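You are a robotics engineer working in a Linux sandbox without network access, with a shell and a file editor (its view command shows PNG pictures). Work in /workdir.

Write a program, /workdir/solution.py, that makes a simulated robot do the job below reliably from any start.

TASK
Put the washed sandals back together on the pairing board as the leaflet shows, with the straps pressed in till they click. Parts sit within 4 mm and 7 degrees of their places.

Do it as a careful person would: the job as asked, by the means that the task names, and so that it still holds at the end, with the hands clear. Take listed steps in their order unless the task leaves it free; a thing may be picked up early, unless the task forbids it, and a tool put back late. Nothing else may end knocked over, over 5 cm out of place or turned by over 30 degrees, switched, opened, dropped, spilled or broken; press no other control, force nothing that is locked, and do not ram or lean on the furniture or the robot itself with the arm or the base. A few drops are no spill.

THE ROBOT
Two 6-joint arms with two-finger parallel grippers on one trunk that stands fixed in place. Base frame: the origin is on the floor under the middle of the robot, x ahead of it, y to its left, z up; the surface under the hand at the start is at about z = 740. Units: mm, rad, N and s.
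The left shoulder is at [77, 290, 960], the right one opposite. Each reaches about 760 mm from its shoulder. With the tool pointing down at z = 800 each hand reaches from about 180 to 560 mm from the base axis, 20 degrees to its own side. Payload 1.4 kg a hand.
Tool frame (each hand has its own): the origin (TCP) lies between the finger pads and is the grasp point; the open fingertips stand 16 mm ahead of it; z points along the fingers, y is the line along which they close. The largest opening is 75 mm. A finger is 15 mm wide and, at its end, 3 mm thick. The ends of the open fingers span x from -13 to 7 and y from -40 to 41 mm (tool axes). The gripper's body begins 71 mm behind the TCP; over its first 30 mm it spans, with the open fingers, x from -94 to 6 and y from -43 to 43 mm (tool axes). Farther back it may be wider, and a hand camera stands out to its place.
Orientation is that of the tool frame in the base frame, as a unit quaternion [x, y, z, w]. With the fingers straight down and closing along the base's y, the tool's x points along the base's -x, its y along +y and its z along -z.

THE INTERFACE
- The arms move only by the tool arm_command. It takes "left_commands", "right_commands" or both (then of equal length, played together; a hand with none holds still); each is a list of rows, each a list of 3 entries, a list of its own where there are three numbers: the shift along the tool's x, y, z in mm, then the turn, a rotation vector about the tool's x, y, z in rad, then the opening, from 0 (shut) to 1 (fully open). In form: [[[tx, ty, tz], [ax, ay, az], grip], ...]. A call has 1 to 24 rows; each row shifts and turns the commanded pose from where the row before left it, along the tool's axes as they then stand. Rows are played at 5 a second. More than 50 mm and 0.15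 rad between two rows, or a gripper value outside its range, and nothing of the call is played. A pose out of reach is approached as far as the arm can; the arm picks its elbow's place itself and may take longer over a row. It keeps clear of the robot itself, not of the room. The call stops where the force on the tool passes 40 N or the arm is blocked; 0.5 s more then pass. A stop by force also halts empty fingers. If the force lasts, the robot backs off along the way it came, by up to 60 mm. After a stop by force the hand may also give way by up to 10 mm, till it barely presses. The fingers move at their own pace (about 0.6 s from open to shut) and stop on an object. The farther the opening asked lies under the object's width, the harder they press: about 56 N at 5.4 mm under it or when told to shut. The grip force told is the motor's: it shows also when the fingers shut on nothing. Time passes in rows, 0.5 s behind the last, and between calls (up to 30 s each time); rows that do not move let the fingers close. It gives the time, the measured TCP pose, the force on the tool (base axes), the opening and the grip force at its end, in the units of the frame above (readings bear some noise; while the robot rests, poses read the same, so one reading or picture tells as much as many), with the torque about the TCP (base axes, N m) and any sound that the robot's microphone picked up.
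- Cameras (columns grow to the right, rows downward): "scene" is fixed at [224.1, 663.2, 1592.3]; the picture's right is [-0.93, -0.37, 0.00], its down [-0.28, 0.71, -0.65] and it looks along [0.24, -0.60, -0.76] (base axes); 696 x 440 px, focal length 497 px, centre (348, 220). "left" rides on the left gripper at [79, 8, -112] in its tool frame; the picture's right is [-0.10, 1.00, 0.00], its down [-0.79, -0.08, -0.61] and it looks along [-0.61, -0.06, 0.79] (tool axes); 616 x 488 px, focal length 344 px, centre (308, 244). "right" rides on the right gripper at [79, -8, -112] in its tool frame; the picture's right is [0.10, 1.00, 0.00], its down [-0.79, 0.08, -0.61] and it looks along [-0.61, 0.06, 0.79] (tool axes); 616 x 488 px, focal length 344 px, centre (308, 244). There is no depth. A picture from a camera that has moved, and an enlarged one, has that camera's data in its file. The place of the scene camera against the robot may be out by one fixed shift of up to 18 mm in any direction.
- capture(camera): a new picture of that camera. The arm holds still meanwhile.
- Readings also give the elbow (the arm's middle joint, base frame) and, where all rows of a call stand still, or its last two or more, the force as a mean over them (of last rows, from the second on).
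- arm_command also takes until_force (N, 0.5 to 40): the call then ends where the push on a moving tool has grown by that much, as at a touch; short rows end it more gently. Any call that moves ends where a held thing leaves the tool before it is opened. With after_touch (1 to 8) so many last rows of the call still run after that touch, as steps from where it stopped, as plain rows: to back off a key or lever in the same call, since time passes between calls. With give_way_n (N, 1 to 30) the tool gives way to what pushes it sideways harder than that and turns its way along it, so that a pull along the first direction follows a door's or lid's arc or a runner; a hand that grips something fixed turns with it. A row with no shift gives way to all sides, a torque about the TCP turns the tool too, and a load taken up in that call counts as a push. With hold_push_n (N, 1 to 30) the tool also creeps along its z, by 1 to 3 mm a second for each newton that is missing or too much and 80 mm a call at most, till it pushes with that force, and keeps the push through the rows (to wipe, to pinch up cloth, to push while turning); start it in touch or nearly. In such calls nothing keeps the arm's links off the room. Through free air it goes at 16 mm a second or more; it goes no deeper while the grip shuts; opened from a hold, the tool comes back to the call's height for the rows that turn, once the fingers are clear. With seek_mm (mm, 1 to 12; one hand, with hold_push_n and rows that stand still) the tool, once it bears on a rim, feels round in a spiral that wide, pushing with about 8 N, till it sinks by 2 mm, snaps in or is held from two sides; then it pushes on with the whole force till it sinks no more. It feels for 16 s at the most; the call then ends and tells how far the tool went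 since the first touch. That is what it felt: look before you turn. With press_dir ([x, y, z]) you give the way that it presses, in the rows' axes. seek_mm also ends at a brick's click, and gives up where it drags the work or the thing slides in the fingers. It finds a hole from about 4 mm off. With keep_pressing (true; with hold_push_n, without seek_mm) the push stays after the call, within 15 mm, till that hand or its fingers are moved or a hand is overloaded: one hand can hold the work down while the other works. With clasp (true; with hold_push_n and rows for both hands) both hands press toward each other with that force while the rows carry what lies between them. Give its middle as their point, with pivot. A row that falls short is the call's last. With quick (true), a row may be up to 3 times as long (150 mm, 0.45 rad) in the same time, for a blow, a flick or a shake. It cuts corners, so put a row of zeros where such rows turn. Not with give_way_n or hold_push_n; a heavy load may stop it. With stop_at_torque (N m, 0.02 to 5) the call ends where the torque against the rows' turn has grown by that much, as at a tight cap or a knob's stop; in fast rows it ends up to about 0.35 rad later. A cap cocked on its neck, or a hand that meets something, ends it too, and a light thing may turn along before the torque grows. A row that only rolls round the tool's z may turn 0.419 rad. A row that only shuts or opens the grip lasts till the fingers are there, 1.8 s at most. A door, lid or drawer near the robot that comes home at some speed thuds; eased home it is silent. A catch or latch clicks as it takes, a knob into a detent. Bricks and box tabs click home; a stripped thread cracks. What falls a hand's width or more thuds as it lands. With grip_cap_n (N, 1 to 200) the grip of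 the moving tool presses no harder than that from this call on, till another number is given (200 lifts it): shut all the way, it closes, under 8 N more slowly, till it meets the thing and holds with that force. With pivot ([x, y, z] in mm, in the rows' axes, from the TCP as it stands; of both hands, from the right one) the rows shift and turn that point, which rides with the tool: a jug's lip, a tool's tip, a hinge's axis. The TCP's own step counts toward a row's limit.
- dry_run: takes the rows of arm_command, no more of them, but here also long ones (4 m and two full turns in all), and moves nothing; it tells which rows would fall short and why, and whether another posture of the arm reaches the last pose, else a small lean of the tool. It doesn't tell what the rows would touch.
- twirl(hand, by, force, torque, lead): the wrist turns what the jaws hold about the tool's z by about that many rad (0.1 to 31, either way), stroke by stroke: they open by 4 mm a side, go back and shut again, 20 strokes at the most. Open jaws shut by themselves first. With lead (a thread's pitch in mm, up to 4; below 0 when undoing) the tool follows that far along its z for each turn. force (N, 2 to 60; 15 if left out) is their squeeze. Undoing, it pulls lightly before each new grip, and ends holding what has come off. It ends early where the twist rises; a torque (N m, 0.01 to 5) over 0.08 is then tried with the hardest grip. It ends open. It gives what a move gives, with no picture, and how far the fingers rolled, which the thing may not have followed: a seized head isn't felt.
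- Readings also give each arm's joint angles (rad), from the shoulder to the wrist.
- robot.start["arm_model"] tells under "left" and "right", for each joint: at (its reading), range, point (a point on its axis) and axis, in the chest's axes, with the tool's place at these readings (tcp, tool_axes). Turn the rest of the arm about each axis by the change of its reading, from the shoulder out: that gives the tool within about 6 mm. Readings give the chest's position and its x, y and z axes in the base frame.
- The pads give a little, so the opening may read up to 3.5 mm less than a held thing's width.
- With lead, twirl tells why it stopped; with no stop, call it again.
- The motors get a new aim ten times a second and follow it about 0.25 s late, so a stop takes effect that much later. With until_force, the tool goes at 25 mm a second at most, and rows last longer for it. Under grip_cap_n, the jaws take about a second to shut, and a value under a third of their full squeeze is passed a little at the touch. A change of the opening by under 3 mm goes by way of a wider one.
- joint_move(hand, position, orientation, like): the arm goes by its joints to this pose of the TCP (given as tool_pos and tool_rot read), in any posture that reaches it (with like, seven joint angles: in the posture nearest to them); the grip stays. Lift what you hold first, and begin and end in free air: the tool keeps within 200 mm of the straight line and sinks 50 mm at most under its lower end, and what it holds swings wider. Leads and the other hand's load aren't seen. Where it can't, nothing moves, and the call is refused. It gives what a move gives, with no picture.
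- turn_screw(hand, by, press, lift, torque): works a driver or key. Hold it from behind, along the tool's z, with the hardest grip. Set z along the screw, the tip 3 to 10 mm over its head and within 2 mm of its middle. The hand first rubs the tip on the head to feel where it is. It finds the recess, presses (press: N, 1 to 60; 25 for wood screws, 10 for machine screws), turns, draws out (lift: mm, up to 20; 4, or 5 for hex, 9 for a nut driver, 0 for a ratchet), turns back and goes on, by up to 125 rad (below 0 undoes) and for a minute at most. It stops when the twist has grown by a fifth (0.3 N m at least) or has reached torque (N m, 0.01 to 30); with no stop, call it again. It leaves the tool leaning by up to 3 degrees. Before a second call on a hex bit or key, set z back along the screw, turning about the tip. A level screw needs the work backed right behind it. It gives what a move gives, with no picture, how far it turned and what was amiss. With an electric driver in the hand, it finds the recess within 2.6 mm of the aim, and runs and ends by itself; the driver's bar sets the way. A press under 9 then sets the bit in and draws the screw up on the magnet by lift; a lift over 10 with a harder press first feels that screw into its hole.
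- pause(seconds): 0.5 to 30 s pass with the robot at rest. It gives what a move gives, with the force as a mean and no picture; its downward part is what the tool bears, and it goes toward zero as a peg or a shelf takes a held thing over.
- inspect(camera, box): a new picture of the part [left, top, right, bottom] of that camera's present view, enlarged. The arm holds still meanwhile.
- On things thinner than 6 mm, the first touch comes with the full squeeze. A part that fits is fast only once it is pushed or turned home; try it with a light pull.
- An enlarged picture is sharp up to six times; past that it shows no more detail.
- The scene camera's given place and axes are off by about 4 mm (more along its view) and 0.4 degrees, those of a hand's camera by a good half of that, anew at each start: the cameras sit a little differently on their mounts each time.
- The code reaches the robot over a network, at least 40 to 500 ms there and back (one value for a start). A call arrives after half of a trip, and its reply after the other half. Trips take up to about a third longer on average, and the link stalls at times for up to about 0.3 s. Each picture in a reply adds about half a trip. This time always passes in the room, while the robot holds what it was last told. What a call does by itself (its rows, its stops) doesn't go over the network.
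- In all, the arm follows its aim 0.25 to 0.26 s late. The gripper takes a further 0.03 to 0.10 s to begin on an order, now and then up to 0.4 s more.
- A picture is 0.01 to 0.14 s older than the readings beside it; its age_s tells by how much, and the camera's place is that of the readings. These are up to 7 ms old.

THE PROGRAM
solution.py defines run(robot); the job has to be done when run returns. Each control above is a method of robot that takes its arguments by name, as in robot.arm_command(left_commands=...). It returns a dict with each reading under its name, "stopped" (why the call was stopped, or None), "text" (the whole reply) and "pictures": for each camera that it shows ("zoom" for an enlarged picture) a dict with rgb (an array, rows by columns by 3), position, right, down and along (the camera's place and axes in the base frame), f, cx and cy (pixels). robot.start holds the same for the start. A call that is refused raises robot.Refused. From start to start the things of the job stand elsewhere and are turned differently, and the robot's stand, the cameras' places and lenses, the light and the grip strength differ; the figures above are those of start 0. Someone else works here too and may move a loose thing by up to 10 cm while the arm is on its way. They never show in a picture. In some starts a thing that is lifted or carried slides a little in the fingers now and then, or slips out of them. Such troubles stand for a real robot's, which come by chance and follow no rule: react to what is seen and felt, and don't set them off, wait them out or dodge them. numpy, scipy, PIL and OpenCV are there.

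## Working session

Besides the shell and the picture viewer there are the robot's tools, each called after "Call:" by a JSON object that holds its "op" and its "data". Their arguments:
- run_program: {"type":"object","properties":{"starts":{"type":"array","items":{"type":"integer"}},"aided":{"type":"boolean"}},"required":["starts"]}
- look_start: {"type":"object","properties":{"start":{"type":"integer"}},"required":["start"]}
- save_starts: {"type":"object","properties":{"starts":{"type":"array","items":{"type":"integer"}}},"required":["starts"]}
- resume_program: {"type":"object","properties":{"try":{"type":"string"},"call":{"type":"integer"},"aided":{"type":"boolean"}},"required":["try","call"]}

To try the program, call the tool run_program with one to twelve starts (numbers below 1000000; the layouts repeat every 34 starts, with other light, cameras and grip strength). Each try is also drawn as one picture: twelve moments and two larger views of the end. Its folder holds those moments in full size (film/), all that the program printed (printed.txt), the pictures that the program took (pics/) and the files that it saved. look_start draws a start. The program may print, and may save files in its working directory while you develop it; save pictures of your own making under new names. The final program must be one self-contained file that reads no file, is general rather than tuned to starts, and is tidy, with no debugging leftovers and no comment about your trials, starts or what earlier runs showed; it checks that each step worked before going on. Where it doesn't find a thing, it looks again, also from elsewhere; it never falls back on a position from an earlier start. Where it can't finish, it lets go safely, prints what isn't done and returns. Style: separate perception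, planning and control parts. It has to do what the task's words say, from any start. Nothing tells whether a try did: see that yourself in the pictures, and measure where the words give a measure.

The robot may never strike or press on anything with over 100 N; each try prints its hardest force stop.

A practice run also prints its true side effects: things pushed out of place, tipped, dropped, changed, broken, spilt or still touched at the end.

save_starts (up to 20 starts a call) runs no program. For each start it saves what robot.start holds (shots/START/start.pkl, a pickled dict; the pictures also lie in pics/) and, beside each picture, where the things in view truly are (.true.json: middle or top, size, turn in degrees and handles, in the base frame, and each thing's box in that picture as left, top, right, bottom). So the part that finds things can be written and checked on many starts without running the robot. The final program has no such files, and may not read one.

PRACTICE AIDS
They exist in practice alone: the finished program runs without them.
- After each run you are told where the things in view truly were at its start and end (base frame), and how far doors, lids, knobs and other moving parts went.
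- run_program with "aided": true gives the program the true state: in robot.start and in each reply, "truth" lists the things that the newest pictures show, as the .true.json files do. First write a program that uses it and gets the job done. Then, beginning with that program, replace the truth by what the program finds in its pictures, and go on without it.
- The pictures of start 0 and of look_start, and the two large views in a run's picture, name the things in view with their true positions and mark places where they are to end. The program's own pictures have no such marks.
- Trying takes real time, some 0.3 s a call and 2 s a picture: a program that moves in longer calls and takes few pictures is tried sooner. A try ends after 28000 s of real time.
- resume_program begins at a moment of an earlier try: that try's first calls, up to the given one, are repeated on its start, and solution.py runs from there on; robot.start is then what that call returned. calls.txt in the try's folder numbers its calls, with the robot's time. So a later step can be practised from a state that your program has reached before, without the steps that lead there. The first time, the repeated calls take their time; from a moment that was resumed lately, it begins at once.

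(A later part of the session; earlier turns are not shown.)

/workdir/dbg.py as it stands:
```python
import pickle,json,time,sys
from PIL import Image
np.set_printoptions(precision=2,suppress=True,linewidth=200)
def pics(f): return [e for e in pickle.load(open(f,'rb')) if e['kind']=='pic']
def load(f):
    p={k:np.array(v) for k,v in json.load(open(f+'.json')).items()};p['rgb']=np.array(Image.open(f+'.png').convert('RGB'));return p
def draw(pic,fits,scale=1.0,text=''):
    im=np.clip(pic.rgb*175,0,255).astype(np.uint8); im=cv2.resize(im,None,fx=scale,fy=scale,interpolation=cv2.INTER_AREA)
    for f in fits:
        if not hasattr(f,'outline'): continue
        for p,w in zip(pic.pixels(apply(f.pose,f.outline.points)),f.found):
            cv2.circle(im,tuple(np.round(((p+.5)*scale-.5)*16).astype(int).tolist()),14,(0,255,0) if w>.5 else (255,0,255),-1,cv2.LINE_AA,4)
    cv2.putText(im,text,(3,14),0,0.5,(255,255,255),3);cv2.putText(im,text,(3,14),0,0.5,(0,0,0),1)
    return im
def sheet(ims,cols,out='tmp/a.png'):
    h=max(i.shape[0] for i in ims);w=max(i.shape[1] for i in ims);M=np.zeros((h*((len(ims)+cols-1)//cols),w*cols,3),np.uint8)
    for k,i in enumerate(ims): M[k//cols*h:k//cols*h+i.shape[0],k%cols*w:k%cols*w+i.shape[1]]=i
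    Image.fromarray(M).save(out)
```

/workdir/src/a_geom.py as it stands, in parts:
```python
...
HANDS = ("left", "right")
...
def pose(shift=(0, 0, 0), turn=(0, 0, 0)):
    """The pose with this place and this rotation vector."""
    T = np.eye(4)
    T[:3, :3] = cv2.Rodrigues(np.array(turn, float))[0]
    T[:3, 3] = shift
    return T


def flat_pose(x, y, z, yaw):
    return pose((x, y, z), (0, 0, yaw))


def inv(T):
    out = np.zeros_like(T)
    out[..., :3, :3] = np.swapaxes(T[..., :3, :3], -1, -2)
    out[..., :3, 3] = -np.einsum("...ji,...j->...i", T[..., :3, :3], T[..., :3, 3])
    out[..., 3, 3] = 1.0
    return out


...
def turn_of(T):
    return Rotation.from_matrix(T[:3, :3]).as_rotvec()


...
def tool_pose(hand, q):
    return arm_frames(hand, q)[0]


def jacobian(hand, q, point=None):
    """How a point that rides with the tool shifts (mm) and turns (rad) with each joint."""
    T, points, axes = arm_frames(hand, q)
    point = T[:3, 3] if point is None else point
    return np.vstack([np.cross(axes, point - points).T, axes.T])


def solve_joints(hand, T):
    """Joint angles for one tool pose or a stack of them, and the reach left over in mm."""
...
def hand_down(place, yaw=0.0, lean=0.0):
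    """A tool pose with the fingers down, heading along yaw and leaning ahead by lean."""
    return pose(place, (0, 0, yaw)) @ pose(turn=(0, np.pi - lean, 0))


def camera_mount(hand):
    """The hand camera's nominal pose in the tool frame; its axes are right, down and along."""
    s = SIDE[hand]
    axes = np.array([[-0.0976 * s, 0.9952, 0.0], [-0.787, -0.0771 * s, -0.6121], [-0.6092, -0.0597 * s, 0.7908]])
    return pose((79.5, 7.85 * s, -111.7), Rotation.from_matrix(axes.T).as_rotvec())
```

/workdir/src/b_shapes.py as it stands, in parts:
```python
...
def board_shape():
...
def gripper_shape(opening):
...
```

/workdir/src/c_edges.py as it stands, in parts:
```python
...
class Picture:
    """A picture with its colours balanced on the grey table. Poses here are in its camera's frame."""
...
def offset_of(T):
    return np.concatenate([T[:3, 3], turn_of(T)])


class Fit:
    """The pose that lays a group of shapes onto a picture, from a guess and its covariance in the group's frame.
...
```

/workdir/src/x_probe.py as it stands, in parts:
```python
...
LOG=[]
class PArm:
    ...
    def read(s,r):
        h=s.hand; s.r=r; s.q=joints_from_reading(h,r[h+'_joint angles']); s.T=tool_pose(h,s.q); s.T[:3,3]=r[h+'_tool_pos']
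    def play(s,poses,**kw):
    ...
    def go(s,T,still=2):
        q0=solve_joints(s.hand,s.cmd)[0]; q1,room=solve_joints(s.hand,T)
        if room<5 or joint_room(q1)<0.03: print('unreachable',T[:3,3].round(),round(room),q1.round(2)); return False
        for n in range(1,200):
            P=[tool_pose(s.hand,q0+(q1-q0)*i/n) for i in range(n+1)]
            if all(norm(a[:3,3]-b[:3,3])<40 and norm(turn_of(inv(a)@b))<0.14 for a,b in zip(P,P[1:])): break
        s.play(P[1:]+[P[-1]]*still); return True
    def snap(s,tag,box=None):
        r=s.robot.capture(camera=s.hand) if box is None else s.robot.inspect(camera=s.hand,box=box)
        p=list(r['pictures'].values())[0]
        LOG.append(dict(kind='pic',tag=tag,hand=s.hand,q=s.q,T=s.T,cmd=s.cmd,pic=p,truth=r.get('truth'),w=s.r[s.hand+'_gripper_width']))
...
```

```bash
cd /workdir && ls shots/0 shots/0/pics; cat shots/0/pics/*scene*.true.json | head -c 3500; echo; cat survey.py; cat init_fit.py; ls runs/008_start7 runs/008_start7/pics | head -30
```

```text
shots/0:
pics
start.pkl

shots/0/pics:
000_left.json
000_left.png
000_left.true.json
000_right.json
000_right.png
000_right.true.json
000_scene.json
000_scene.png
000_scene.true.json
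{"time_s": 0.0, "things": [{"name": "left sandal sole", "centre": [432.0, 232.0, 748.0], "size": [193.0, 95.0, 16.0], "yaw": 174.0, "tilt": 0, "foot_top_z": [740.0, 756.0], "box": [285, 286, 373, 348]}, {"name": "left cork footbed", "centre": [493.0, -397.0, 747.0], "size": [183.0, 66.0, 14.0], "yaw": -46.0, "tilt": 0, "foot_top_z": [740.0, 754.0]}, {"name": "right sandal sole", "centre": [542.0, -225.0, 748.0], "size": [192.0, 95.0, 16.0], "yaw": 178.0, "tilt": 0, "foot_top_z": [740.0, 756.0], "box": [324, 135, 374, 170]}, {"name": "right cork footbed", "centre": [485.0, 338.0, 747.0], "size": [183.0, 66.0, 14.0], "yaw": 0.0, "tilt": 0, "foot_top_z": [740.0, 754.0], "box": [231, 328, 327, 379]}, {"name": "yellow toe strap", "centre": [374.0, 106.0, 764.0], "size": [28.0, 87.0, 48.0], "yaw": 4.0, "tilt": 0, "foot_top_z": [740.0, 788.0], "box": [367, 250, 392, 293]}, {"name": "red instep strap", "centre": [535.0, 434.0, 772.0], "size": [28.0, 75.0, 64.0], "yaw": -102.0, "tilt": 0, "foot_top_z": [740.0, 804.0], "box": [205, 366, 250, 409]}, {"name": "yellow toe strap", "centre": [396.0, -42.0, 764.0], "size": [28.0, 87.0, 48.0], "yaw": -131.0, "tilt": 0, "foot_top_z": [740.0, 788.0], "box": [377, 206, 408, 236]}, {"name": "red instep strap", "centre": [641.0, -433.0, 772.0], "size": [28.0, 75.0, 64.0], "yaw": 150.0, "tilt": 0, "foot_top_z": [740.0, 804.0], "box": [340, 77, 360, 106]}]}
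import json,pickle,glob,numpy as np
for s in range(40):
    d=pickle.load(open(f'shots/{s}/start.pkl','rb'))
    t=json.load(open(f'shots/{s}/pics/000_scene.true.json'))['things']
    p=d['pictures']['scene']
    print(s,'scene',p['position'],p['f'],p['rgb'].shape,'hand f',d['pictures']['left']['f'],d['pictures']['right']['f'],d['pictures']['left']['rgb'].shape,d['left_tool_pos'],d['right_tool_pos'],d['chest position'])
    for x in t: print('    ',x['name'].ljust(22),x.get('centre'),x.get('size'),x.get('yaw'),x.get('tilt'))
for f in ('src/a_geom.py','src/b_shapes.py','src/c_edges.py','dbg.py'): exec(open(f).read())
rad=np.radians
mk={'soleL':lambda:sole_shape(False),'soleR':lambda:sole_shape(True),'bedL':lambda:footbed_shape(False),'bedR':lambda:footbed_shape(True),'red':lambda:strap_shape(RED),'yellow':lambda:strap_shape(YELLOW),'lying':lambda:strap_shape(YELLOW),'board':board_shape}
W={6:{'soleL':(449,226,740,-16),'bedR':(367,426,740,88),'red':(503,405,740,-121),'yellow':(285,121,740,162),'board':(455,-5,750,0),'soleR':(401,-201,740,-168),'bedL':(451,-341,740,167)},
   7:{'red':(622,324,740,131),'yellow':(390,-161,740,38),'board':(555,-50,750,0)}}
obs=[];ims=[]
for s in (6,7):
  for i,e in enumerate(pics(f'data{s}.pkl')):
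    if e['tag']=='fingers':continue
    pic=Picture(e['pic']);sh=mk[e['tag']]()
    if e['tag']=='lying': Ts=[pose((440,70,754),(0,0,rad(140)))@pose(turn=(0,np.pi/2,0))@pose((0,0,-24))]
    else: w=W[s][e['tag']];Ts=[flat_pose(*w[:3],rad(w[3]))]
    g=inv(pic.read_pose)@Ts[0];oth=[(gripper_shape(e['w']),inv(pic.read_pose)@e['T'])]
    t=time.time()
    fs=[Fit(pic,[(sh,np.eye(4))],g,np.diag([20,20,20,.08,.08,.08])**2,oth,r) for r in ((100,50,25,12,6,3),(50,25,25,12,6,3))]
    f=max(fs,key=lambda f:f.share)
    print(s,i,e['tag'],'%.2f'%f.share,f.count,offset_of(inv(g)@f.pose)*[1,1,1,57.3,57.3,57.3],round(time.time()-t,2))
    obs.append(dict(e=e,s=s,tag=e['tag'],pose=f.pose,share=f.share,oth=oth[0][1])); ims.append(draw(pic,[f],.38,'%d %.2f'%(i,f.share)))
pickle.dump(obs,open('obs.pkl','wb'));sheet(ims[::2],8)
runs/008_start7:
calls.txt
film
film.png
log.pkl
pics
printed.txt
solution.py

runs/008_start7/pics:
000_left.json
000_left.png
000_right.json
000_right.png
000_scene.json
000_scene.png
004_zoom.json
004_zoom.png
006_zoom.json
006_zoom.png
009_zoom.json
009_zoom.png
011_zoom.json
011_zoom.png
014_zoom.json
014_zoom.png
016_zoom.json
016_zoom.png
020_zoom.json
020_zoom.png
```

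View /workdir/start0/pics/000_scene.png

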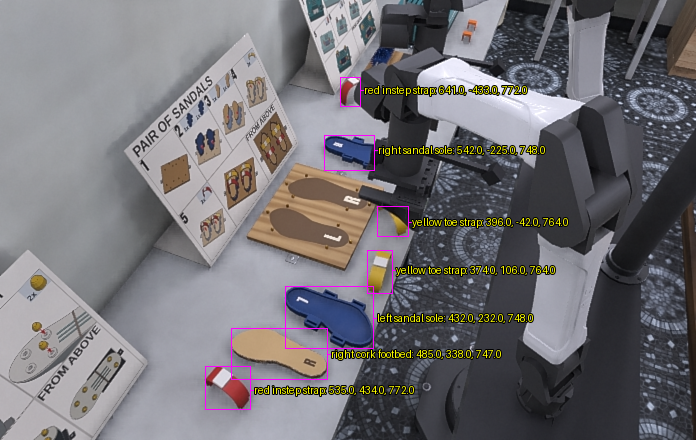

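View /workdir/start0/pics/000_left.png

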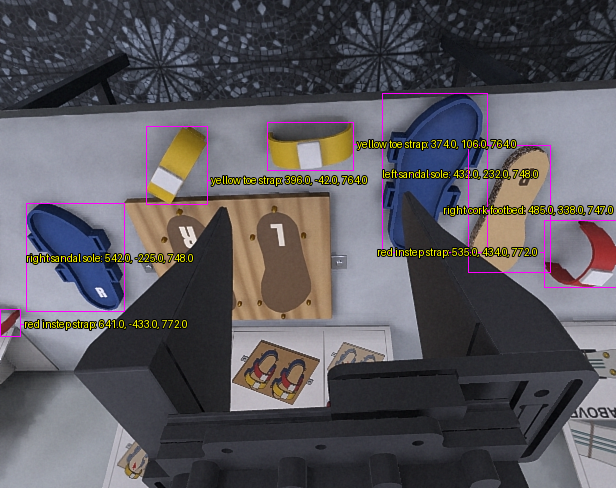

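```bash
cd /workdir && cat > layouts.py <<'EOF'
import json,pickle,glob,numpy as np
ab={'left sandal sole':'SL','right sandal sole':'SR','left cork footbed':'BL','right cork footbed':'BR','yellow toe strap':'Y','red instep strap':'R'}
def layout(s):
    out=[]
    for c in ('scene','left','right'):
        for x in json.load(open(f'shots/{s}/pics/000_{c}.true.json'))['things']:
            if not any(o['name']==x['name'] and o.get('centre')==x.get('centre') for o in out): out.append(x)
    return out
if __name__=='__main__':
  for s in range(34):
    L=layout(s)
    print(s,' '.join('%s%d,%d,%d'%(ab.get(x['name'],x['name'][:9]),x['centre'][0],x['centre'][1],x.get('yaw',0))+('/%d'%x['tilt'] if x.get('tilt') else '') for x in sorted(L,key=lambda x:ab.get(x['name'],'z'))))
EOF
python3 layouts.py; ls runs/004_start0; cat runs/004_start0/calls.txt | head -20; cat runs/010_start6/printed.txt | tail -22
```

```text
0 BL493,-397,-46 BR485,338,0 R535,434,-102 R641,-433,150 SL432,232,174 SR542,-225,178 Y374,106,4 Y396,-42,-131
1 BL543,-475,169 BR532,395,6 R716,299,-105 R677,-351,-91 SL563,183,-1 SR517,-303,5 Y395,-30,-34 Y408,-182,174 red scrap540,600,-90
2 BL401,-244,0 BR326,554,80 R471,490,-172 SL476,320,-18 SR418,-105,-13 Y317,126,-161/6 Y261,-14,179 leaflet675,50,-90
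3 BL422,-482,128 BR393,367,20 R675,230,-138 R620,-382,-38 SL406,145,38 SR456,-246,-2 Y299,-198,-1 Y298,-48,-123 leaflet667,-56,-91
4 BL483,-542,13 BR496,263,-15 R396,134,167 R677,-470,-163 SL538,122,-9 SR519,-342,-22 Y384,-95,29 Y362,-254,-12
5 BL541,-352,165 BR570,452,-130 R754,377,142 R766,-285,129 SL531,239,-6 SR560,-209,6 Y418,97,-1 Y415,-12,-22/6 red scrap540,650,-90
6 BL451,-341,167 BR367,426,88 R503,405,-121 R667,-353,172 SL449,226,-16 SR401,-201,-168 Y285,121,162 Y293,-14,167 leaflet669,-5,-89
7 BL506,-457,-145 BR453,387,-129 R622,324,131 R715,-370,99 SL486,164,-3 SR570,-248,27 Y440,70,140/90 Y390,-161,38
8 BL497,-460,-160 BR485,288,174 R728,226,175 R640,-470,163 SL551,111,-172 SR493,-321,-3 Y374,3,26 Y419,-192,-6 red scrap540,550,-90 steel sie445,-735,-90
9 BL466,-307,0 BR418,559,106 R667,413,65 R646,-223,-159 SL491,336,-9 SR480,-125,0 Y494,-41,-85/6 Y348,274,-5 steel sie395,-535,-90 wooden dr540,-535,-90 blue roll573,-535,-90 leaflet721,99,-91
10 BL457,-391,98 BR421,406,177 R658,367,67 R616,-256,155 SL411,275,175 SR392,-175,-25 Y378,113,4/6 Y344,-48,-101 leaflet719,57,-91
11 BL410,-398,-74 BR494,493,106 R645,406,-148 R567,-328,36 SL474,256,173 SR515,-183,-10 Y356,-156,3 Y343,54,24 leaflet715,60,-91
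12 BL531,-355,169 BR459,490,-33 R595,267,-122 R605,-255,65 SL424,289,-38 SR514,-157,176 Y401,18,173 Y482,-263,-99 steel sie445,-585,-90 red drain542,-585,-90 wooden dr590,-585,-90
13 BL461,-384,20 BR494,413,-176 R644,322,105 R669,-221,-4 SL461,265,-2 SR438,-200,-14 Y344,152,-53 Y351,-97,85 steel sie395,-585,-90 red drain492,-585,-90 wooden dr540,-585,-90 blue roll573,-585,-90 leaflet718,-590,-90 leaflet721,50,-90
14 BL465,-437,-80 BR513,465,157 R691,353,99 R392,-199,166 SL581,252,5 SR575,-230,-5 Y426,147,94 Y481,-141,-86/5
15 BL421,-386,154 BR402,425,4 R713,259,0 R573,-215,-98 SL413,227,-170 SR393,-186,-180 Y343,33,-86 Y330,-65,-1 red scrap490,650,-90 leaflet719,-131,-88
16 BL499,-436,2 BR579,277,0 R428,410,-151 R409,-205,-85 SL568,165,-3 SR578,-252,-166 Y405,70,-143 Y385,-111,21 steel sie445,-685,-90 red drain542,-685,-90 wooden dr590,-685,-90 blue roll623,-685,-90 red scrap540,600,-90
17 BL330,-362,-67 BR328,393,-113 R605,336,-66 R482,-494,99 SL436,187,176 SR518,-281,-166 Y290,36,11 Y292,-89,146 leaflet672,55,-90
18 BL367,-510,-103 BR611,279,-176 R480,422,141 R466,-387,16 SL484,161,-3 SR495,-275,4 Y349,200,0 Y329,-173,36 steel sie395,-685,-90 red drain492,-685,-90 wooden dr540,-685,-90 blue roll573,-685,-90 leaflet718,-690,-90
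19 BL417,-514,-118 BR403,360,-81 R644,164,-34 R340,-334,-25 SL426,148,-8 SR511,-310,7 Y338,27,-18 Y358,-144,32 red scrap490,550,-90 leaflet725,-110,-90
20 BL472,-302,-171 BR469,528,17 R550,309,-31 R615,-158,115 SL392,331,146 SR424,-111,-13 Y295,37,-169 Y279,-69,9 leaflet669,100,-90
21 BL438,-521,150 BR490,385,20 R690,290,-24 R642,-362,178 SL458,173,8 SR469,-299,89 Y357,-13,-4 Y348,-306,-176 red scrap490,600,-90
22 BL544,-470,-172 BR546,344,110 R703,230,155 R374,-290,-149 SL546,137,3 SR546,-300,176 Y383,216,145 Y380,-142,175 red scrap540,550,-90
23 BL442,-390,98 BR465,441,29 R624,452,-80 R639,-337,123 SL548,266,-14 SR454,-176,0 Y393,81,160 Y415,-50,-11 steel sie445,-585,-90 red drain542,-585,-90 wooden dr590,-585,-90 blue roll623,-585,-90 leaflet769,50,-90
24 BL429,-423,161 BR450,441,48 R598,358,167 R667,-329,-13 SL480,219,-12 SR522,-240,161 Y341,-80,12 Y336,-214,22 red scrap490,650,-90 leaflet724,7,-90
25 BL440,-463,33 BR312,352,-107 R333,193,53 R287,-246,24 SL495,290,-95 SR430,-275,0 Y517,-197,97 Y283,-96,-29 leaflet668,-41,-88
26 BL450,-404,27 BR456,423,110 R726,294,-61 R730,-343,-68 SL490,211,-6 SR498,-202,-27 Y345,195,171 Y338,-61,-22 leaflet719,0,-90
27 BL364,-368,-154 BR426,481,-91 R277,235,-136 R510,-299,-18 SL430,275,0 SR445,-169,-16 Y297,83,46 Y301,-55,8 steel sie345,-585,-90 red drain442,-585,-90 wooden dr490,-585,-90 blue roll523,-585,-90 leaflet670,64,-90 leaflet668,-590,-90
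28 BL532,-435,16 BR517,366,0 R567,478,63 R416,-311,81 SL511,249,-167 SR552,-212,98 Y399,103,166 Y403,-159,-116 red scrap540,700,-90
29 BL501,-379,112 BR531,418,-149 R643,246,-154 R744,-289,55 SL498,270,-3 SR475,-154,-7 Y380,97,8 Y390,-11,-10 steel sie445,-585,-90 red scrap540,700,-90 red drain542,-585,-90 wooden dr590,-585,-90 blue roll623,-585,-90
30 BL497,-305,87 BR691,407,-179 R499,563,153 R586,-146,-14 SL437,316,10 SR425,-126,-13 Y364,450,-120 Y345,49,10 steel sie395,-535,-90 red drain492,-535,-90 wooden dr540,-535,-90 leaflet718,-540,-90
31 BL433,-439,-147 BR422,368,46 R620,289,-168 R669,-389,-117 SL470,177,1 SR450,-235,-28 Y335,121,-10 Y445,90,92/5 leaflet725,-57,-90
32 BL456,-424,-36 BR442,363,42 R724,258,177 R682,-345,95 SL528,184,3 SR519,-268,-4 Y341,-26,74 Y340,93,-21 steel sie395,-685,-90 red drain492,-685,-90 wooden dr540,-685,-90 blue roll573,-685,-90
33 BL408,-392,9 BR376,461,31 R627,369,-167 R673,-210,-170 SL364,276,-7 SR438,-182,14 Y325,130,178 Y276,8,3 steel sie345,-585,-90 red drain442,-585,-90 wooden dr490,-585,-90 blue roll523,-585,-90 leaflet672,99,-91 leaflet668,-590,-90
calls.txt
film
film.png
pics
printed.txt
solution.py
1 0.1 s inspect
2 0.2 s inspect
3 0.3 s inspect
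4 0.4 s inspect
5 0.5 s inspect
6 0.6 s inspect
7 0.7 s inspect
8 0.9 s inspect
9 1.0 s inspect
10 1.1 s inspect
11 1.2 s inspect
12 1.3 s inspect
13 1.4 s inspect
14 1.5 s inspect
15 1.6 s inspect
all (1, 1, 0) [ 11.2  32.4 -23.1  17.1  14.9  14. ] [1.6 3.  6.6 4.3 1.5 2.1] [1.  0.9 1.5]
   creep [ 1.3  3.7 -1.3]
all (1, 1, 0.66, 0.33, 0) [  7.6  25.2 -18.6  13.2  11.1  10.9] [2.  2.3 1.5 4.  2.3 2.8] [0.7 1.2 1.3]
   creep [-0.6  2.1 -1.4]
all (1.3, 0) [  8.5  26.4 -15.6  11.2  13.5  10.3] [2.8 2.2 6.9 2.1 2.9 2.7] [1.1 1.4 1.2]
   creep [ 0.   1.6 -1.6]
Traceback (most recent call last):
  File "solution.py", line 221, in run
    L.play([tool_pose('left',q-B*m*a) for a in pat]); D.append(q-fused()); X.append(L.cmd[:3,3]-L.T[:3,3])
    ~~~~~~^^^^^^^^^^^^^^^^^^^^^^^^^^^^^^^^^^^^^^^^^^
  File "solution.py", line 183, in play
    r=s.robot.arm_command(**{s.hand+'_commands':rows},**kw); s.read(r)
Refused: row 1 steps farther than a row can; nothing moved
```

```bash
cd /workdir && cat > src/x_run.py <<'EOF'
def run(robot):
    np.set_printoptions(precision=1,suppress=True,linewidth=200)
    L=PArm(robot,'left')
    L.go(hand_down((450,80,850),-1.2,0.3))
    q0=solve_joints('left',L.cmd)[0]
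    def fused():
        r=L.r;J=jacobian('left',L.q);T=tool_pose('left',L.q)
        e=np.r_[r['left_tool_pos']-T[:3,3],(Rotation.from_quat(r['left_tool_rot'])*Rotation.from_matrix(T[:3,:3]).inv()).as_rotvec()]
        w=1/np.array([.12,.12,.12,.0007,.0007,.0007])**2
        return L.q+np.linalg.solve(J.T@(J*w[:,None])+np.eye(6)/.0006**2,J.T@(w*e))
    rng=np.random.default_rng(0)
    B=np.array([30,80,65,55,45,40])*1e-3
    for name,m,pat in (('wrist',[0,0,0,1,1,1],(1,1,0,0,0,0,0,0)),('wrist',[0,0,0,1,1,1],(1,1,1,.5,.25,.1,0,0,0,0,0)),('all',[1,1,-1,1,1,1],(.6,1,1,.66,.33,0,0,0,0,0,0)),('all',[1,1,-1,1,1,1],(.6,1,1,.5,.25,.15,.07,0,0,0,0,0,0))):
        m=np.array(m)
        D=[];X=[]
        for i in range(8):
            q=q0+abs(m)*rng.uniform(-.004,.004,6)
            L.play([tool_pose('left',q-B*m*a) for a in pat]); D.append(q-fused()); X.append(L.cmd[:3,3]-L.T[:3,3])
        D=np.array(D[1:])*1000;print(name,pat,D.mean(0),D.std(0),np.std(X[1:],0))
        a=L.T.copy();L.read(robot.pause(seconds=2));print('   creep',L.T[:3,3]-a[:3,3])
    # backlash pictures
    for j in range(6):
        for s in (1,-1):
            L.play([tool_pose('left',q0+np.eye(6)[j]*s*B[j]*a) for a in (0,.5,1,1,1,1,1,1)]);L.snap('b%d%+d'%(j,s))
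        L.play([tool_pose('left',q0)])
    for i in range(3):
        c=L.cmd.copy();c[:3,3]+=[0,10*i,10*i];t0=L.r['clock']
        r=robot.joint_move(hand='left',position=c[:3,3].tolist(),orientation=Rotation.from_matrix(c[:3,:3]).as_quat().tolist());L.read(r);print('jm',r['clock']-t0,L.T[:3,3]-c[:3,3],(solve_joints('left',c)[0]-L.q)*1e3,r['text'][:100] if i==0 else '')
        L.cmd=c
        for k in range(2):
            L.play([tool_pose('left',q0-B*m*a) for a in (0,)+pat])
        print('   after',(q0-fused())*1e3)
    pickle.dump(LOG,open('log.pkl','wb'))
EOF
cat src/a_geom.py src/x_probe.py src/x_run.py > solution.py
```

```text
(no output)
```

Call:
{"op": "run_program", "data": {"starts": [6,12], "aided": true}}

```text
start 6: the program ran to its end; ended at 188 s after 76 calls; force stops 0; side effects: none; picture: runs/011_start6/film.png
truly, at the start (base frame, mm): left sandal sole middle [449.0, 226.0, 748.0], turned -16.0 degrees; left cork footbed middle [451.0, -341.0, 747.0], turned 167.0 degrees; right sandal sole middle [401.0, -201.0, 748.0], turned -168.0 degrees; right cork footbed middle [367.0, 426.0, 747.0], turned 88.0 degrees; yellow toe strap middle [285.0, 121.0, 764.0], turned 162.0 degrees; red instep strap middle [503.0, 405.0, 772.0], turned -121.0 degrees; yellow toe strap middle [293.0, -14.0, 764.0], turned 167.0 degrees; red instep strap middle [667.0, -353.0, 772.0], turned 172.0 degrees; leaflet middle [669.0, -5.0, 883.0], turned -89.0 degrees
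truly, at the end (base frame, mm): left sandal sole middle [449.0, 226.0, 748.0], turned -16.0 degrees; left cork footbed middle [451.0, -341.0, 747.0], turned 167.0 degrees; right sandal sole middle [401.0, -201.0, 748.0], turned -168.0 degrees; right cork footbed middle [367.0, 426.0, 747.0], turned 88.0 degrees; yellow toe strap middle [285.0, 121.0, 764.0], turned 162.0 degrees; yellow toe strap middle [293.0, -14.0, 764.0], turned 167.0 degrees; red instep strap middle [667.0, -353.0, 772.0], turned 172.0 degrees; leaflet middle [669.0, -5.0, 883.0], turned -89.0 degrees
wrist (1, 1, 0, 0, 0, 0, 0, 0) [-2.9 14.  -4.2 13.   8.4 10.1] [0.4 0.6 0.3 3.5 1.9 1.3] [0.9 0.3 0.2]
   creep [-0.1  0.  -0.1]
wrist (1, 1, 1, 0.5, 0.25, 0.1, 0, 0, 0, 0, 0) [-1.9 11.7 -4.  15.7  8.   9. ] [0.3 0.4 0.3 4.1 1.8 1.2] [0.9 0.4 0.4]
   creep [ 0.   0.  -0.1]
all (0.6, 1, 1, 0.66, 0.33, 0, 0, 0, 0, 0, 0) [  6.5  23.4 -22.6  13.3   8.3   8.9] [0.7 3.2 4.8 4.1 0.5 1.7] [0.4 0.6 0.5]
   creep [0.3 0.1 0. ]
all (0.6, 1, 1, 0.5, 0.25, 0.15, 0.07, 0, 0, 0, 0, 0, 0) [  5.3  24.8 -23.3  13.9  10.    6.9] [1.6 1.6 2.3 1.3 2.6 1.8] [0.4 0.5 0.3]
   creep [0.4 0.1 0.1]
jm 1.1999999999999886 [ 2.2 -3.4  8.7] [ 0.6 18.4  2.9  4.4  8.   9.2] clock: 162.5
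left_tool_pos: [452.2, 76.6, 858.7]
left_tool_rot: [0.556, 0.816, -0.088, 0.136]
left_c
   after [  6.   23.5 -23.6  16.1   9.5   9.4]
jm 1.200000000000017 [-3.3 -2.7 -5.8] [  5.6  -3.5 -16.7  17.6   5.5  15.1] 
   after [  7.4  21.8 -18.5  10.4   6.1  11. ]
jm 1.200000000000017 [ -2.1  -1.7 -15. ] [  5.1 -30.7  -8.4  19.6  -1.2  18.4] 
   after [  4.6  23.4 -20.1  12.4  11.7   7. ]

start 12: the program ran to its end; ended at 155 s after 76 calls; force stops 0; side effects: none; picture: runs/011_start12/film.png
truly, at the start (base frame, mm): left sandal sole middle [424.0, 289.0, 748.0], turned -38.0 degrees; left cork footbed middle [531.0, -355.0, 747.0], turned 169.0 degrees; right sandal sole middle [514.0, -157.0, 748.0], turned 176.0 degrees; right cork footbed middle [459.0, 490.0, 747.0], turned -33.0 degrees; yellow toe strap middle [401.0, 18.0, 764.0], turned 173.0 degrees; red instep strap middle [595.0, 267.0, 772.0], turned -122.0 degrees; yellow toe strap middle [482.0, -263.0, 764.0], turned -99.0 degrees; red instep strap middle [605.0, -255.0, 772.0], turned 65.0 degrees; steel sieve middle [445.0, -585.0, 748.0], turned -90.0 degrees; red drain bung middle [542.0, -585.0, 760.0], turned -90.0 degrees; wooden draining board middle [590.0, -585.0, 748.0], turned -90.0 degrees
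truly, at the end (base frame, mm): left sandal sole middle [424.0, 289.0, 748.0], turned -38.0 degrees; left cork footbed middle [531.0, -355.0, 747.0], turned 169.0 degrees; right sandal sole middle [514.0, -157.0, 748.0], turned 176.0 degrees; right cork footbed middle [459.0, 490.0, 747.0], turned -33.0 degrees; yellow toe strap middle [401.0, 18.0, 764.0], turned 173.0 degrees; red instep strap middle [595.0, 267.0, 772.0], turned -122.0 degrees; yellow toe strap middle [482.0, -263.0, 764.0], turned -99.0 degrees; red instep strap middle [605.0, -255.0, 772.0], turned 65.0 degrees; leaflet middle [769.0, 72.0, 883.0], turned -89.0 degrees; steel sieve middle [445.0, -585.0, 748.0], turned -90.0 degrees; red drain bung middle [542.0, -585.0, 760.0], turned -90.0 degrees; wooden draining board middle [590.0, -585.0, 748.0], turned -90.0 degrees
wrist (1, 1, 0, 0, 0, 0, 0, 0) [-0.3 16.2 -4.6 21.1 13.7  8.2] [0.8 0.4 2.9 4.4 2.9 2.3] [1.  0.8 0.9]
   creep [-0.2  0.1 -0.2]
wrist (1, 1, 1, 0.5, 0.25, 0.1, 0, 0, 0, 0, 0) [ 0.3 14.3 -6.  16.8 12.  10. ] [0.4 0.7 0.3 4.4 1.4 1.4] [0.8 0.5 0.3]
   creep [ 0.1 -0.1  0.1]
all (0.6, 1, 1, 0.66, 0.33, 0, 0, 0, 0, 0, 0) [  4.6  22.1 -22.7  18.1  12.7   8.7] [1.9 3.8 6.6 4.3 0.9 1.9] [0.8 0.7 0.8]
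   creep [ 0.3 -0.1  0.1]
all (0.6, 1, 1, 0.5, 0.25, 0.15, 0.07, 0, 0, 0, 0, 0, 0) [  3.9  24.7 -24.3  17.1  15.4   9.6] [1.5 2.4 3.8 3.8 1.1 1.4] [0.6 0.5 0.7]
   creep [0.3 0.  0.1]
jm 0.799999999999983 [ 1.5 -4.4  6.6] [ 0.6 16.4 -4.1 12.4 13.   4.2] clock: 133.1
left_tool_pos: [451.5, 75.6, 856.6]
left_tool_rot: [0.558, 0.814, -0.09, 0.136]
left_co
   after [  6.2  23.  -21.8  15.7  10.2  10.8]
jm 0.799999999999983 [-1.4 -3.1 -5.4] [  5.6  -5.5 -14.7  23.6   5.5  13.1] 
   after [  4.4  23.8 -24.5  16.7  11.8   7.7]
jm 0.799999999999983 [ -2.8  -1.3 -15.5] [  3.1 -30.7 -13.4  24.6   2.8  16.4] 
   after [  6.4  20.1 -23.1  18.8  11.6   9.6]
```

```bash
cd /workdir && cat > backl.py <<'EOF'
for f in ('src/a_geom.py','src/b_shapes.py','src/c_edges.py','dbg.py'): exec(open(f).read())
ims=[]
for s,b in ((6,(455,-5)),(12,(555,72))):
    P=pics(f'runs/011_start{s}/log.pkl');R=[];last=None
    for e in P:
        pic=Picture(e['pic']);g=inv(pic.read_pose)@(flat_pose(*b,752,0) if last is None else last)
        f=Fit(pic,[(board_shape(),np.eye(4))],g,np.diag([20,20,20,.08,.08,.08])**2,[(gripper_shape(75),inv(camera_mount('left')))],(50,25,12,6,3,3))
        last=pic.read_pose@f.pose
        R.append((pic.read_pose,f.pose,e));
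    ims.append(draw(pic,[f]))
    for j in range(6):
        (A,a,ea),(B,bb,eb)=R[2*j],R[2*j+1]
        W=A@a
        Btrue=W@inv(bb)
        J=jacobian('left',ea['q'],A[:3,3])
        def dq(X):
            e=np.r_[X[:3,3]-A[:3,3],turn_of(X@inv(A))];w=np.array([1,1,1,200,200,200])
            return np.linalg.solve(J,e)
        print(s,j,'read',dq(B)*1e3,'seen-read',(dq(Btrue)-dq(B))*1e3,'%.2f'%f.share)
sheet(ims,2)
EOF
python3 backl.py
```

```text
6 0 read [-47.61  -0.37  -0.48  -0.57   0.24  -1.11] seen-read [ 6.56 -1.85  2.19 -0.92  0.67  1.87] 0.99
6 1 read [   1.45 -115.08    4.8     1.12    0.28    0.01] seen-read [ 3.87  2.99  2.14 -0.24 -3.88  3.16] 0.99
6 2 read [   1.22   -5.37 -107.94    1.91    1.37   -0.17] seen-read [ 3.31  2.75 -3.76  5.28 -4.64  2.14] 0.99
6 3 read [  0.63   0.55  -2.18 -82.01   0.13  -0.76] seen-read [ 0.75  2.09 -3.44  4.   -1.44  0.48] 0.99
6 4 read [  0.25  -0.83   1.37   3.16 -68.33  -0.2 ] seen-read [ 0.39  1.27 -0.77 -0.11  3.12  1.5 ] 0.99
6 5 read [ -0.49   1.4   -0.52  -0.21   1.39 -55.65] seen-read [ 0.8  -0.45  0.05  0.68 -1.01  2.74] 0.99
12 0 read [-50.81  -1.87   1.54  -0.31  -2.09  -0.92] seen-read [ 6.39 -0.68 -1.45  1.79  1.28  0.85] 0.99
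12 1 read [   1.25 -134.     15.88   -7.43   -0.46   -0.69] seen-read [  4.     6.68 -13.17  12.12   0.41  -0.15] 0.99
12 2 read [   1.61   -6.12 -101.48    1.17   -0.25   -0.11] seen-read [  2.44   7.41 -12.86  11.25  -1.57   0.61] 0.99
12 3 read [  0.73   0.36  -2.79 -77.44  -0.3   -0.58] seen-read [ 0.01  2.12 -4.35  4.85  0.01 -2.16] 0.99
12 4 read [  0.42  -0.39   0.59   0.45 -63.25   0.21] seen-read [-0.47  0.39 -0.83  0.28  4.34 -0.55] 0.99
12 5 read [ -0.33   1.19  -1.2    0.49   0.88 -63.94] seen-read [ 0.49 -1.04  1.12 -0.49  0.07  1.8 ] 0.99
```

View /workdir/tmp/a.png

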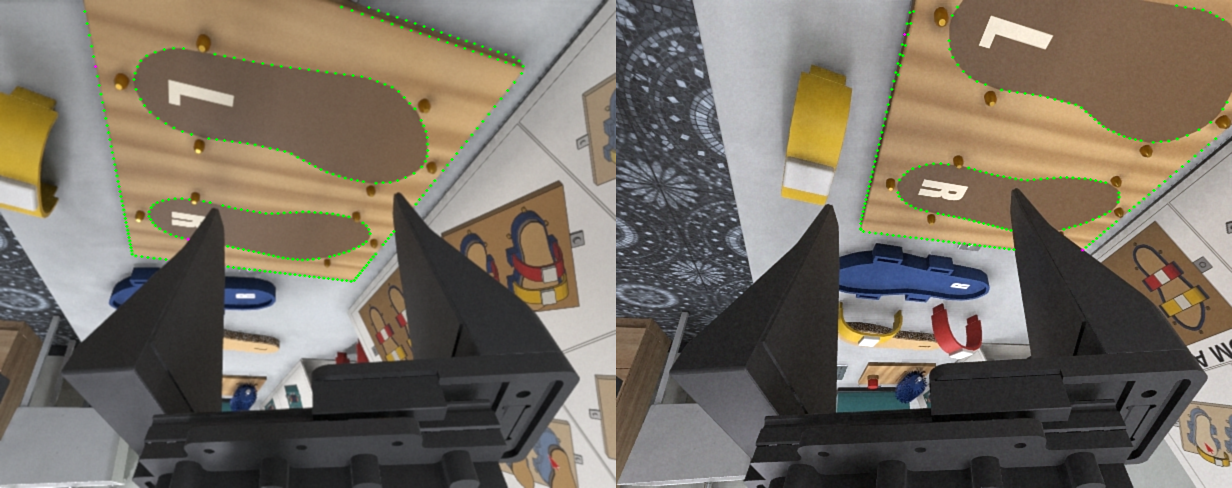

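```bash
cd /workdir
cat > stiff.py <<'EOF'
for f in ('src/a_geom.py','src/b_shapes.py','src/c_edges.py','dbg.py'): exec(open(f).read())
for f in ('runs/011_start6/log.pkl','runs/011_start12/log.pkl','data7.pkl'):
    L=pickle.load(open(f,'rb'));M=[e for e in L if e['kind']=='move']
    D=np.array([solve_joints(e['hand'],e['cmd'])[0]-e['q'] for e in M])
    T=np.array([jacobian(e['hand'],e['q']).T@np.r_[np.array(e['F'])/1000,e['M']] for e in M])
    print(f,len(M));
    for j in range(6):
        p=np.polyfit(D[:,j],T[:,j],1);print('  ',j,p,np.std(T[:,j]-np.polyval(p,D[:,j])).round(3))
    E=np.array([offset_of(inv(e['T'])@Picture(e['pic']).read_pose@inv(camera_mount(e['hand'])))*[1,1,1,1e3,1e3,1e3] for e in L if e['kind']=='pic']);print(E.mean(0),E.std(0))
    E=np.array([e['T'][:3,3]-tool_pose(e['hand'],e['q'])[:3,3] for e in M]);print(E.mean(0),E.std(0))
    print({(e['pic']['rgb'].shape,round(e['pic']['f'])) for e in L if e['kind']=='pic'})
E=[]
for s in range(40):
    d=pickle.load(open(f'shots/{s}/start.pkl','rb'))
    for h in HANDS:
        T=pose(d[h+'_tool_pos'],Rotation.from_quat(d[h+'_tool_rot']).as_rotvec())
        E.append(np.r_[offset_of(inv(T)@Picture(d['pictures'][h]).read_pose@inv(camera_mount(h)))*[1,1,1,1e3,1e3,1e3],d['pictures'][h]['f']])
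E=np.array(E);print(E[::2].mean(0),E[1::2].mean(0),E.std(0),E.min(0),E.max(0))
print(d.keys())
EOF
python3 stiff.py; cat runs/008_start7/pics/004_zoom.json; grep -n inspect runs/008_start7/solution.py; grep -n "snap(" runs/008_start7/solution.py
```

```text
runs/011_start6/log.pkl 57
   0 [-36.74  -0.06] 0.232
   1 [0.61 0.21] 0.376
   2 [-45.07   0.27] 0.354
   3 [1.1  0.57] 0.43
   4 [-4.31 -0.05] 0.109
   5 [-3.65 -0.07] 0.065
[-0.71  0.32  0.41 -0.19  0.58  1.4 ] [0.16 0.15 0.09 0.73 1.04 1.07]
[ 0.   -0.05  0.04] [0.24 0.31 0.3 ]
{((488, 616, 3), 344)}
runs/011_start12/log.pkl 57
   0 [-17.26  -0.11] 0.191
   1 [24.87 -0.23] 0.428
   2 [-55.4    0.01] 0.457
   3 [0.7 0.5] 0.477
   4 [-2.67 -0.06] 0.075
   5 [-5.01 -0.05] 0.062
[ 0.58 -0.78 -0.32  1.73 -0.92 -1.02] [0.21 0.15 0.09 0.69 1.35 0.77]
[ 0.03 -0.04  0.  ] [0.23 0.28 0.32]
{((488, 616, 3), 344)}
data7.pkl 27
   0 [-29.8   0. ] 0.306
   1 [16.26  0.26] 0.306
   2 [-59.27   0.16] 0.715
   3 [20.16  0.35] 0.802
   4 [ 2.16 -0.02] 0.098
   5 [-7.2  0. ] 0.108
[ 0.13  0.14 -0.04  0.55  0.27 -0.21] [0.51 0.51 0.26 1.15 0.92 1.53]
[-0.05  0.04 -0.03] [0.23 0.18 0.23]
{((488, 616, 3), 1322), ((488, 616, 3), 344), ((488, 616, 3), 1174)}
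[ -0.     0.05  -0.01   0.17   0.01  -0.22 344.  ] [ -0.08   0.     0.07  -0.34   0.01   0.07 344.  ] [0.67 0.62 0.15 1.31 0.97 1.35 0.  ] [ -1.28  -1.47  -0.39  -3.9   -2.41  -3.31 344.  ] [  1.49   1.61   0.41   2.45   2.72   3.31 344.  ]
dict_keys(['stopped', 'text', 'clock', 'left_tool_pos', 'left_tool_rot', 'left_contact_force', 'left_ft_torque', 'left_gripper_width', 'left_grip_force', 'left_joint angles', 'left_elbow', 'right_tool_pos', 'right_tool_rot', 'right_contact_force', 'right_ft_torque', 'right_gripper_width', 'right_grip_force', 'right_joint angles', 'right_elbow', 'chest position', 'chest axes', 'pictures', 'arm_model'])
{"position": [453.1, 184.1, 992.6], "right": [0.9676, -0.2519, -0.0144], "down": [-0.1896, -0.7636, 0.6172], "along": [-0.1664, -0.5946, -0.7866], "f": 1173.9, "cx": 308.0, "cy": 508.5, "age_s": 0.018}188:        r=s.robot.capture(camera=s.hand) if box is None else s.robot.inspect(camera=s.hand,box=box)
187:    def snap(s,tag,box=None):
200:        if L.view((440,70,754),yaw,lean,260,ang=25): L.snap('lying',[218,95,398,238])
202:        if L.view((622,324,772),yaw,lean,300,ang=30): L.snap('red',[228,135,388,262])
205:        if R.view((390,-161,764),yaw,lean,300,ang=30): R.snap('yellow',[228,135,388,262])
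209:            if A.view((545,-45,752),s*yaw,lean,D,s*roll,ang=20): A.snap('board')
```

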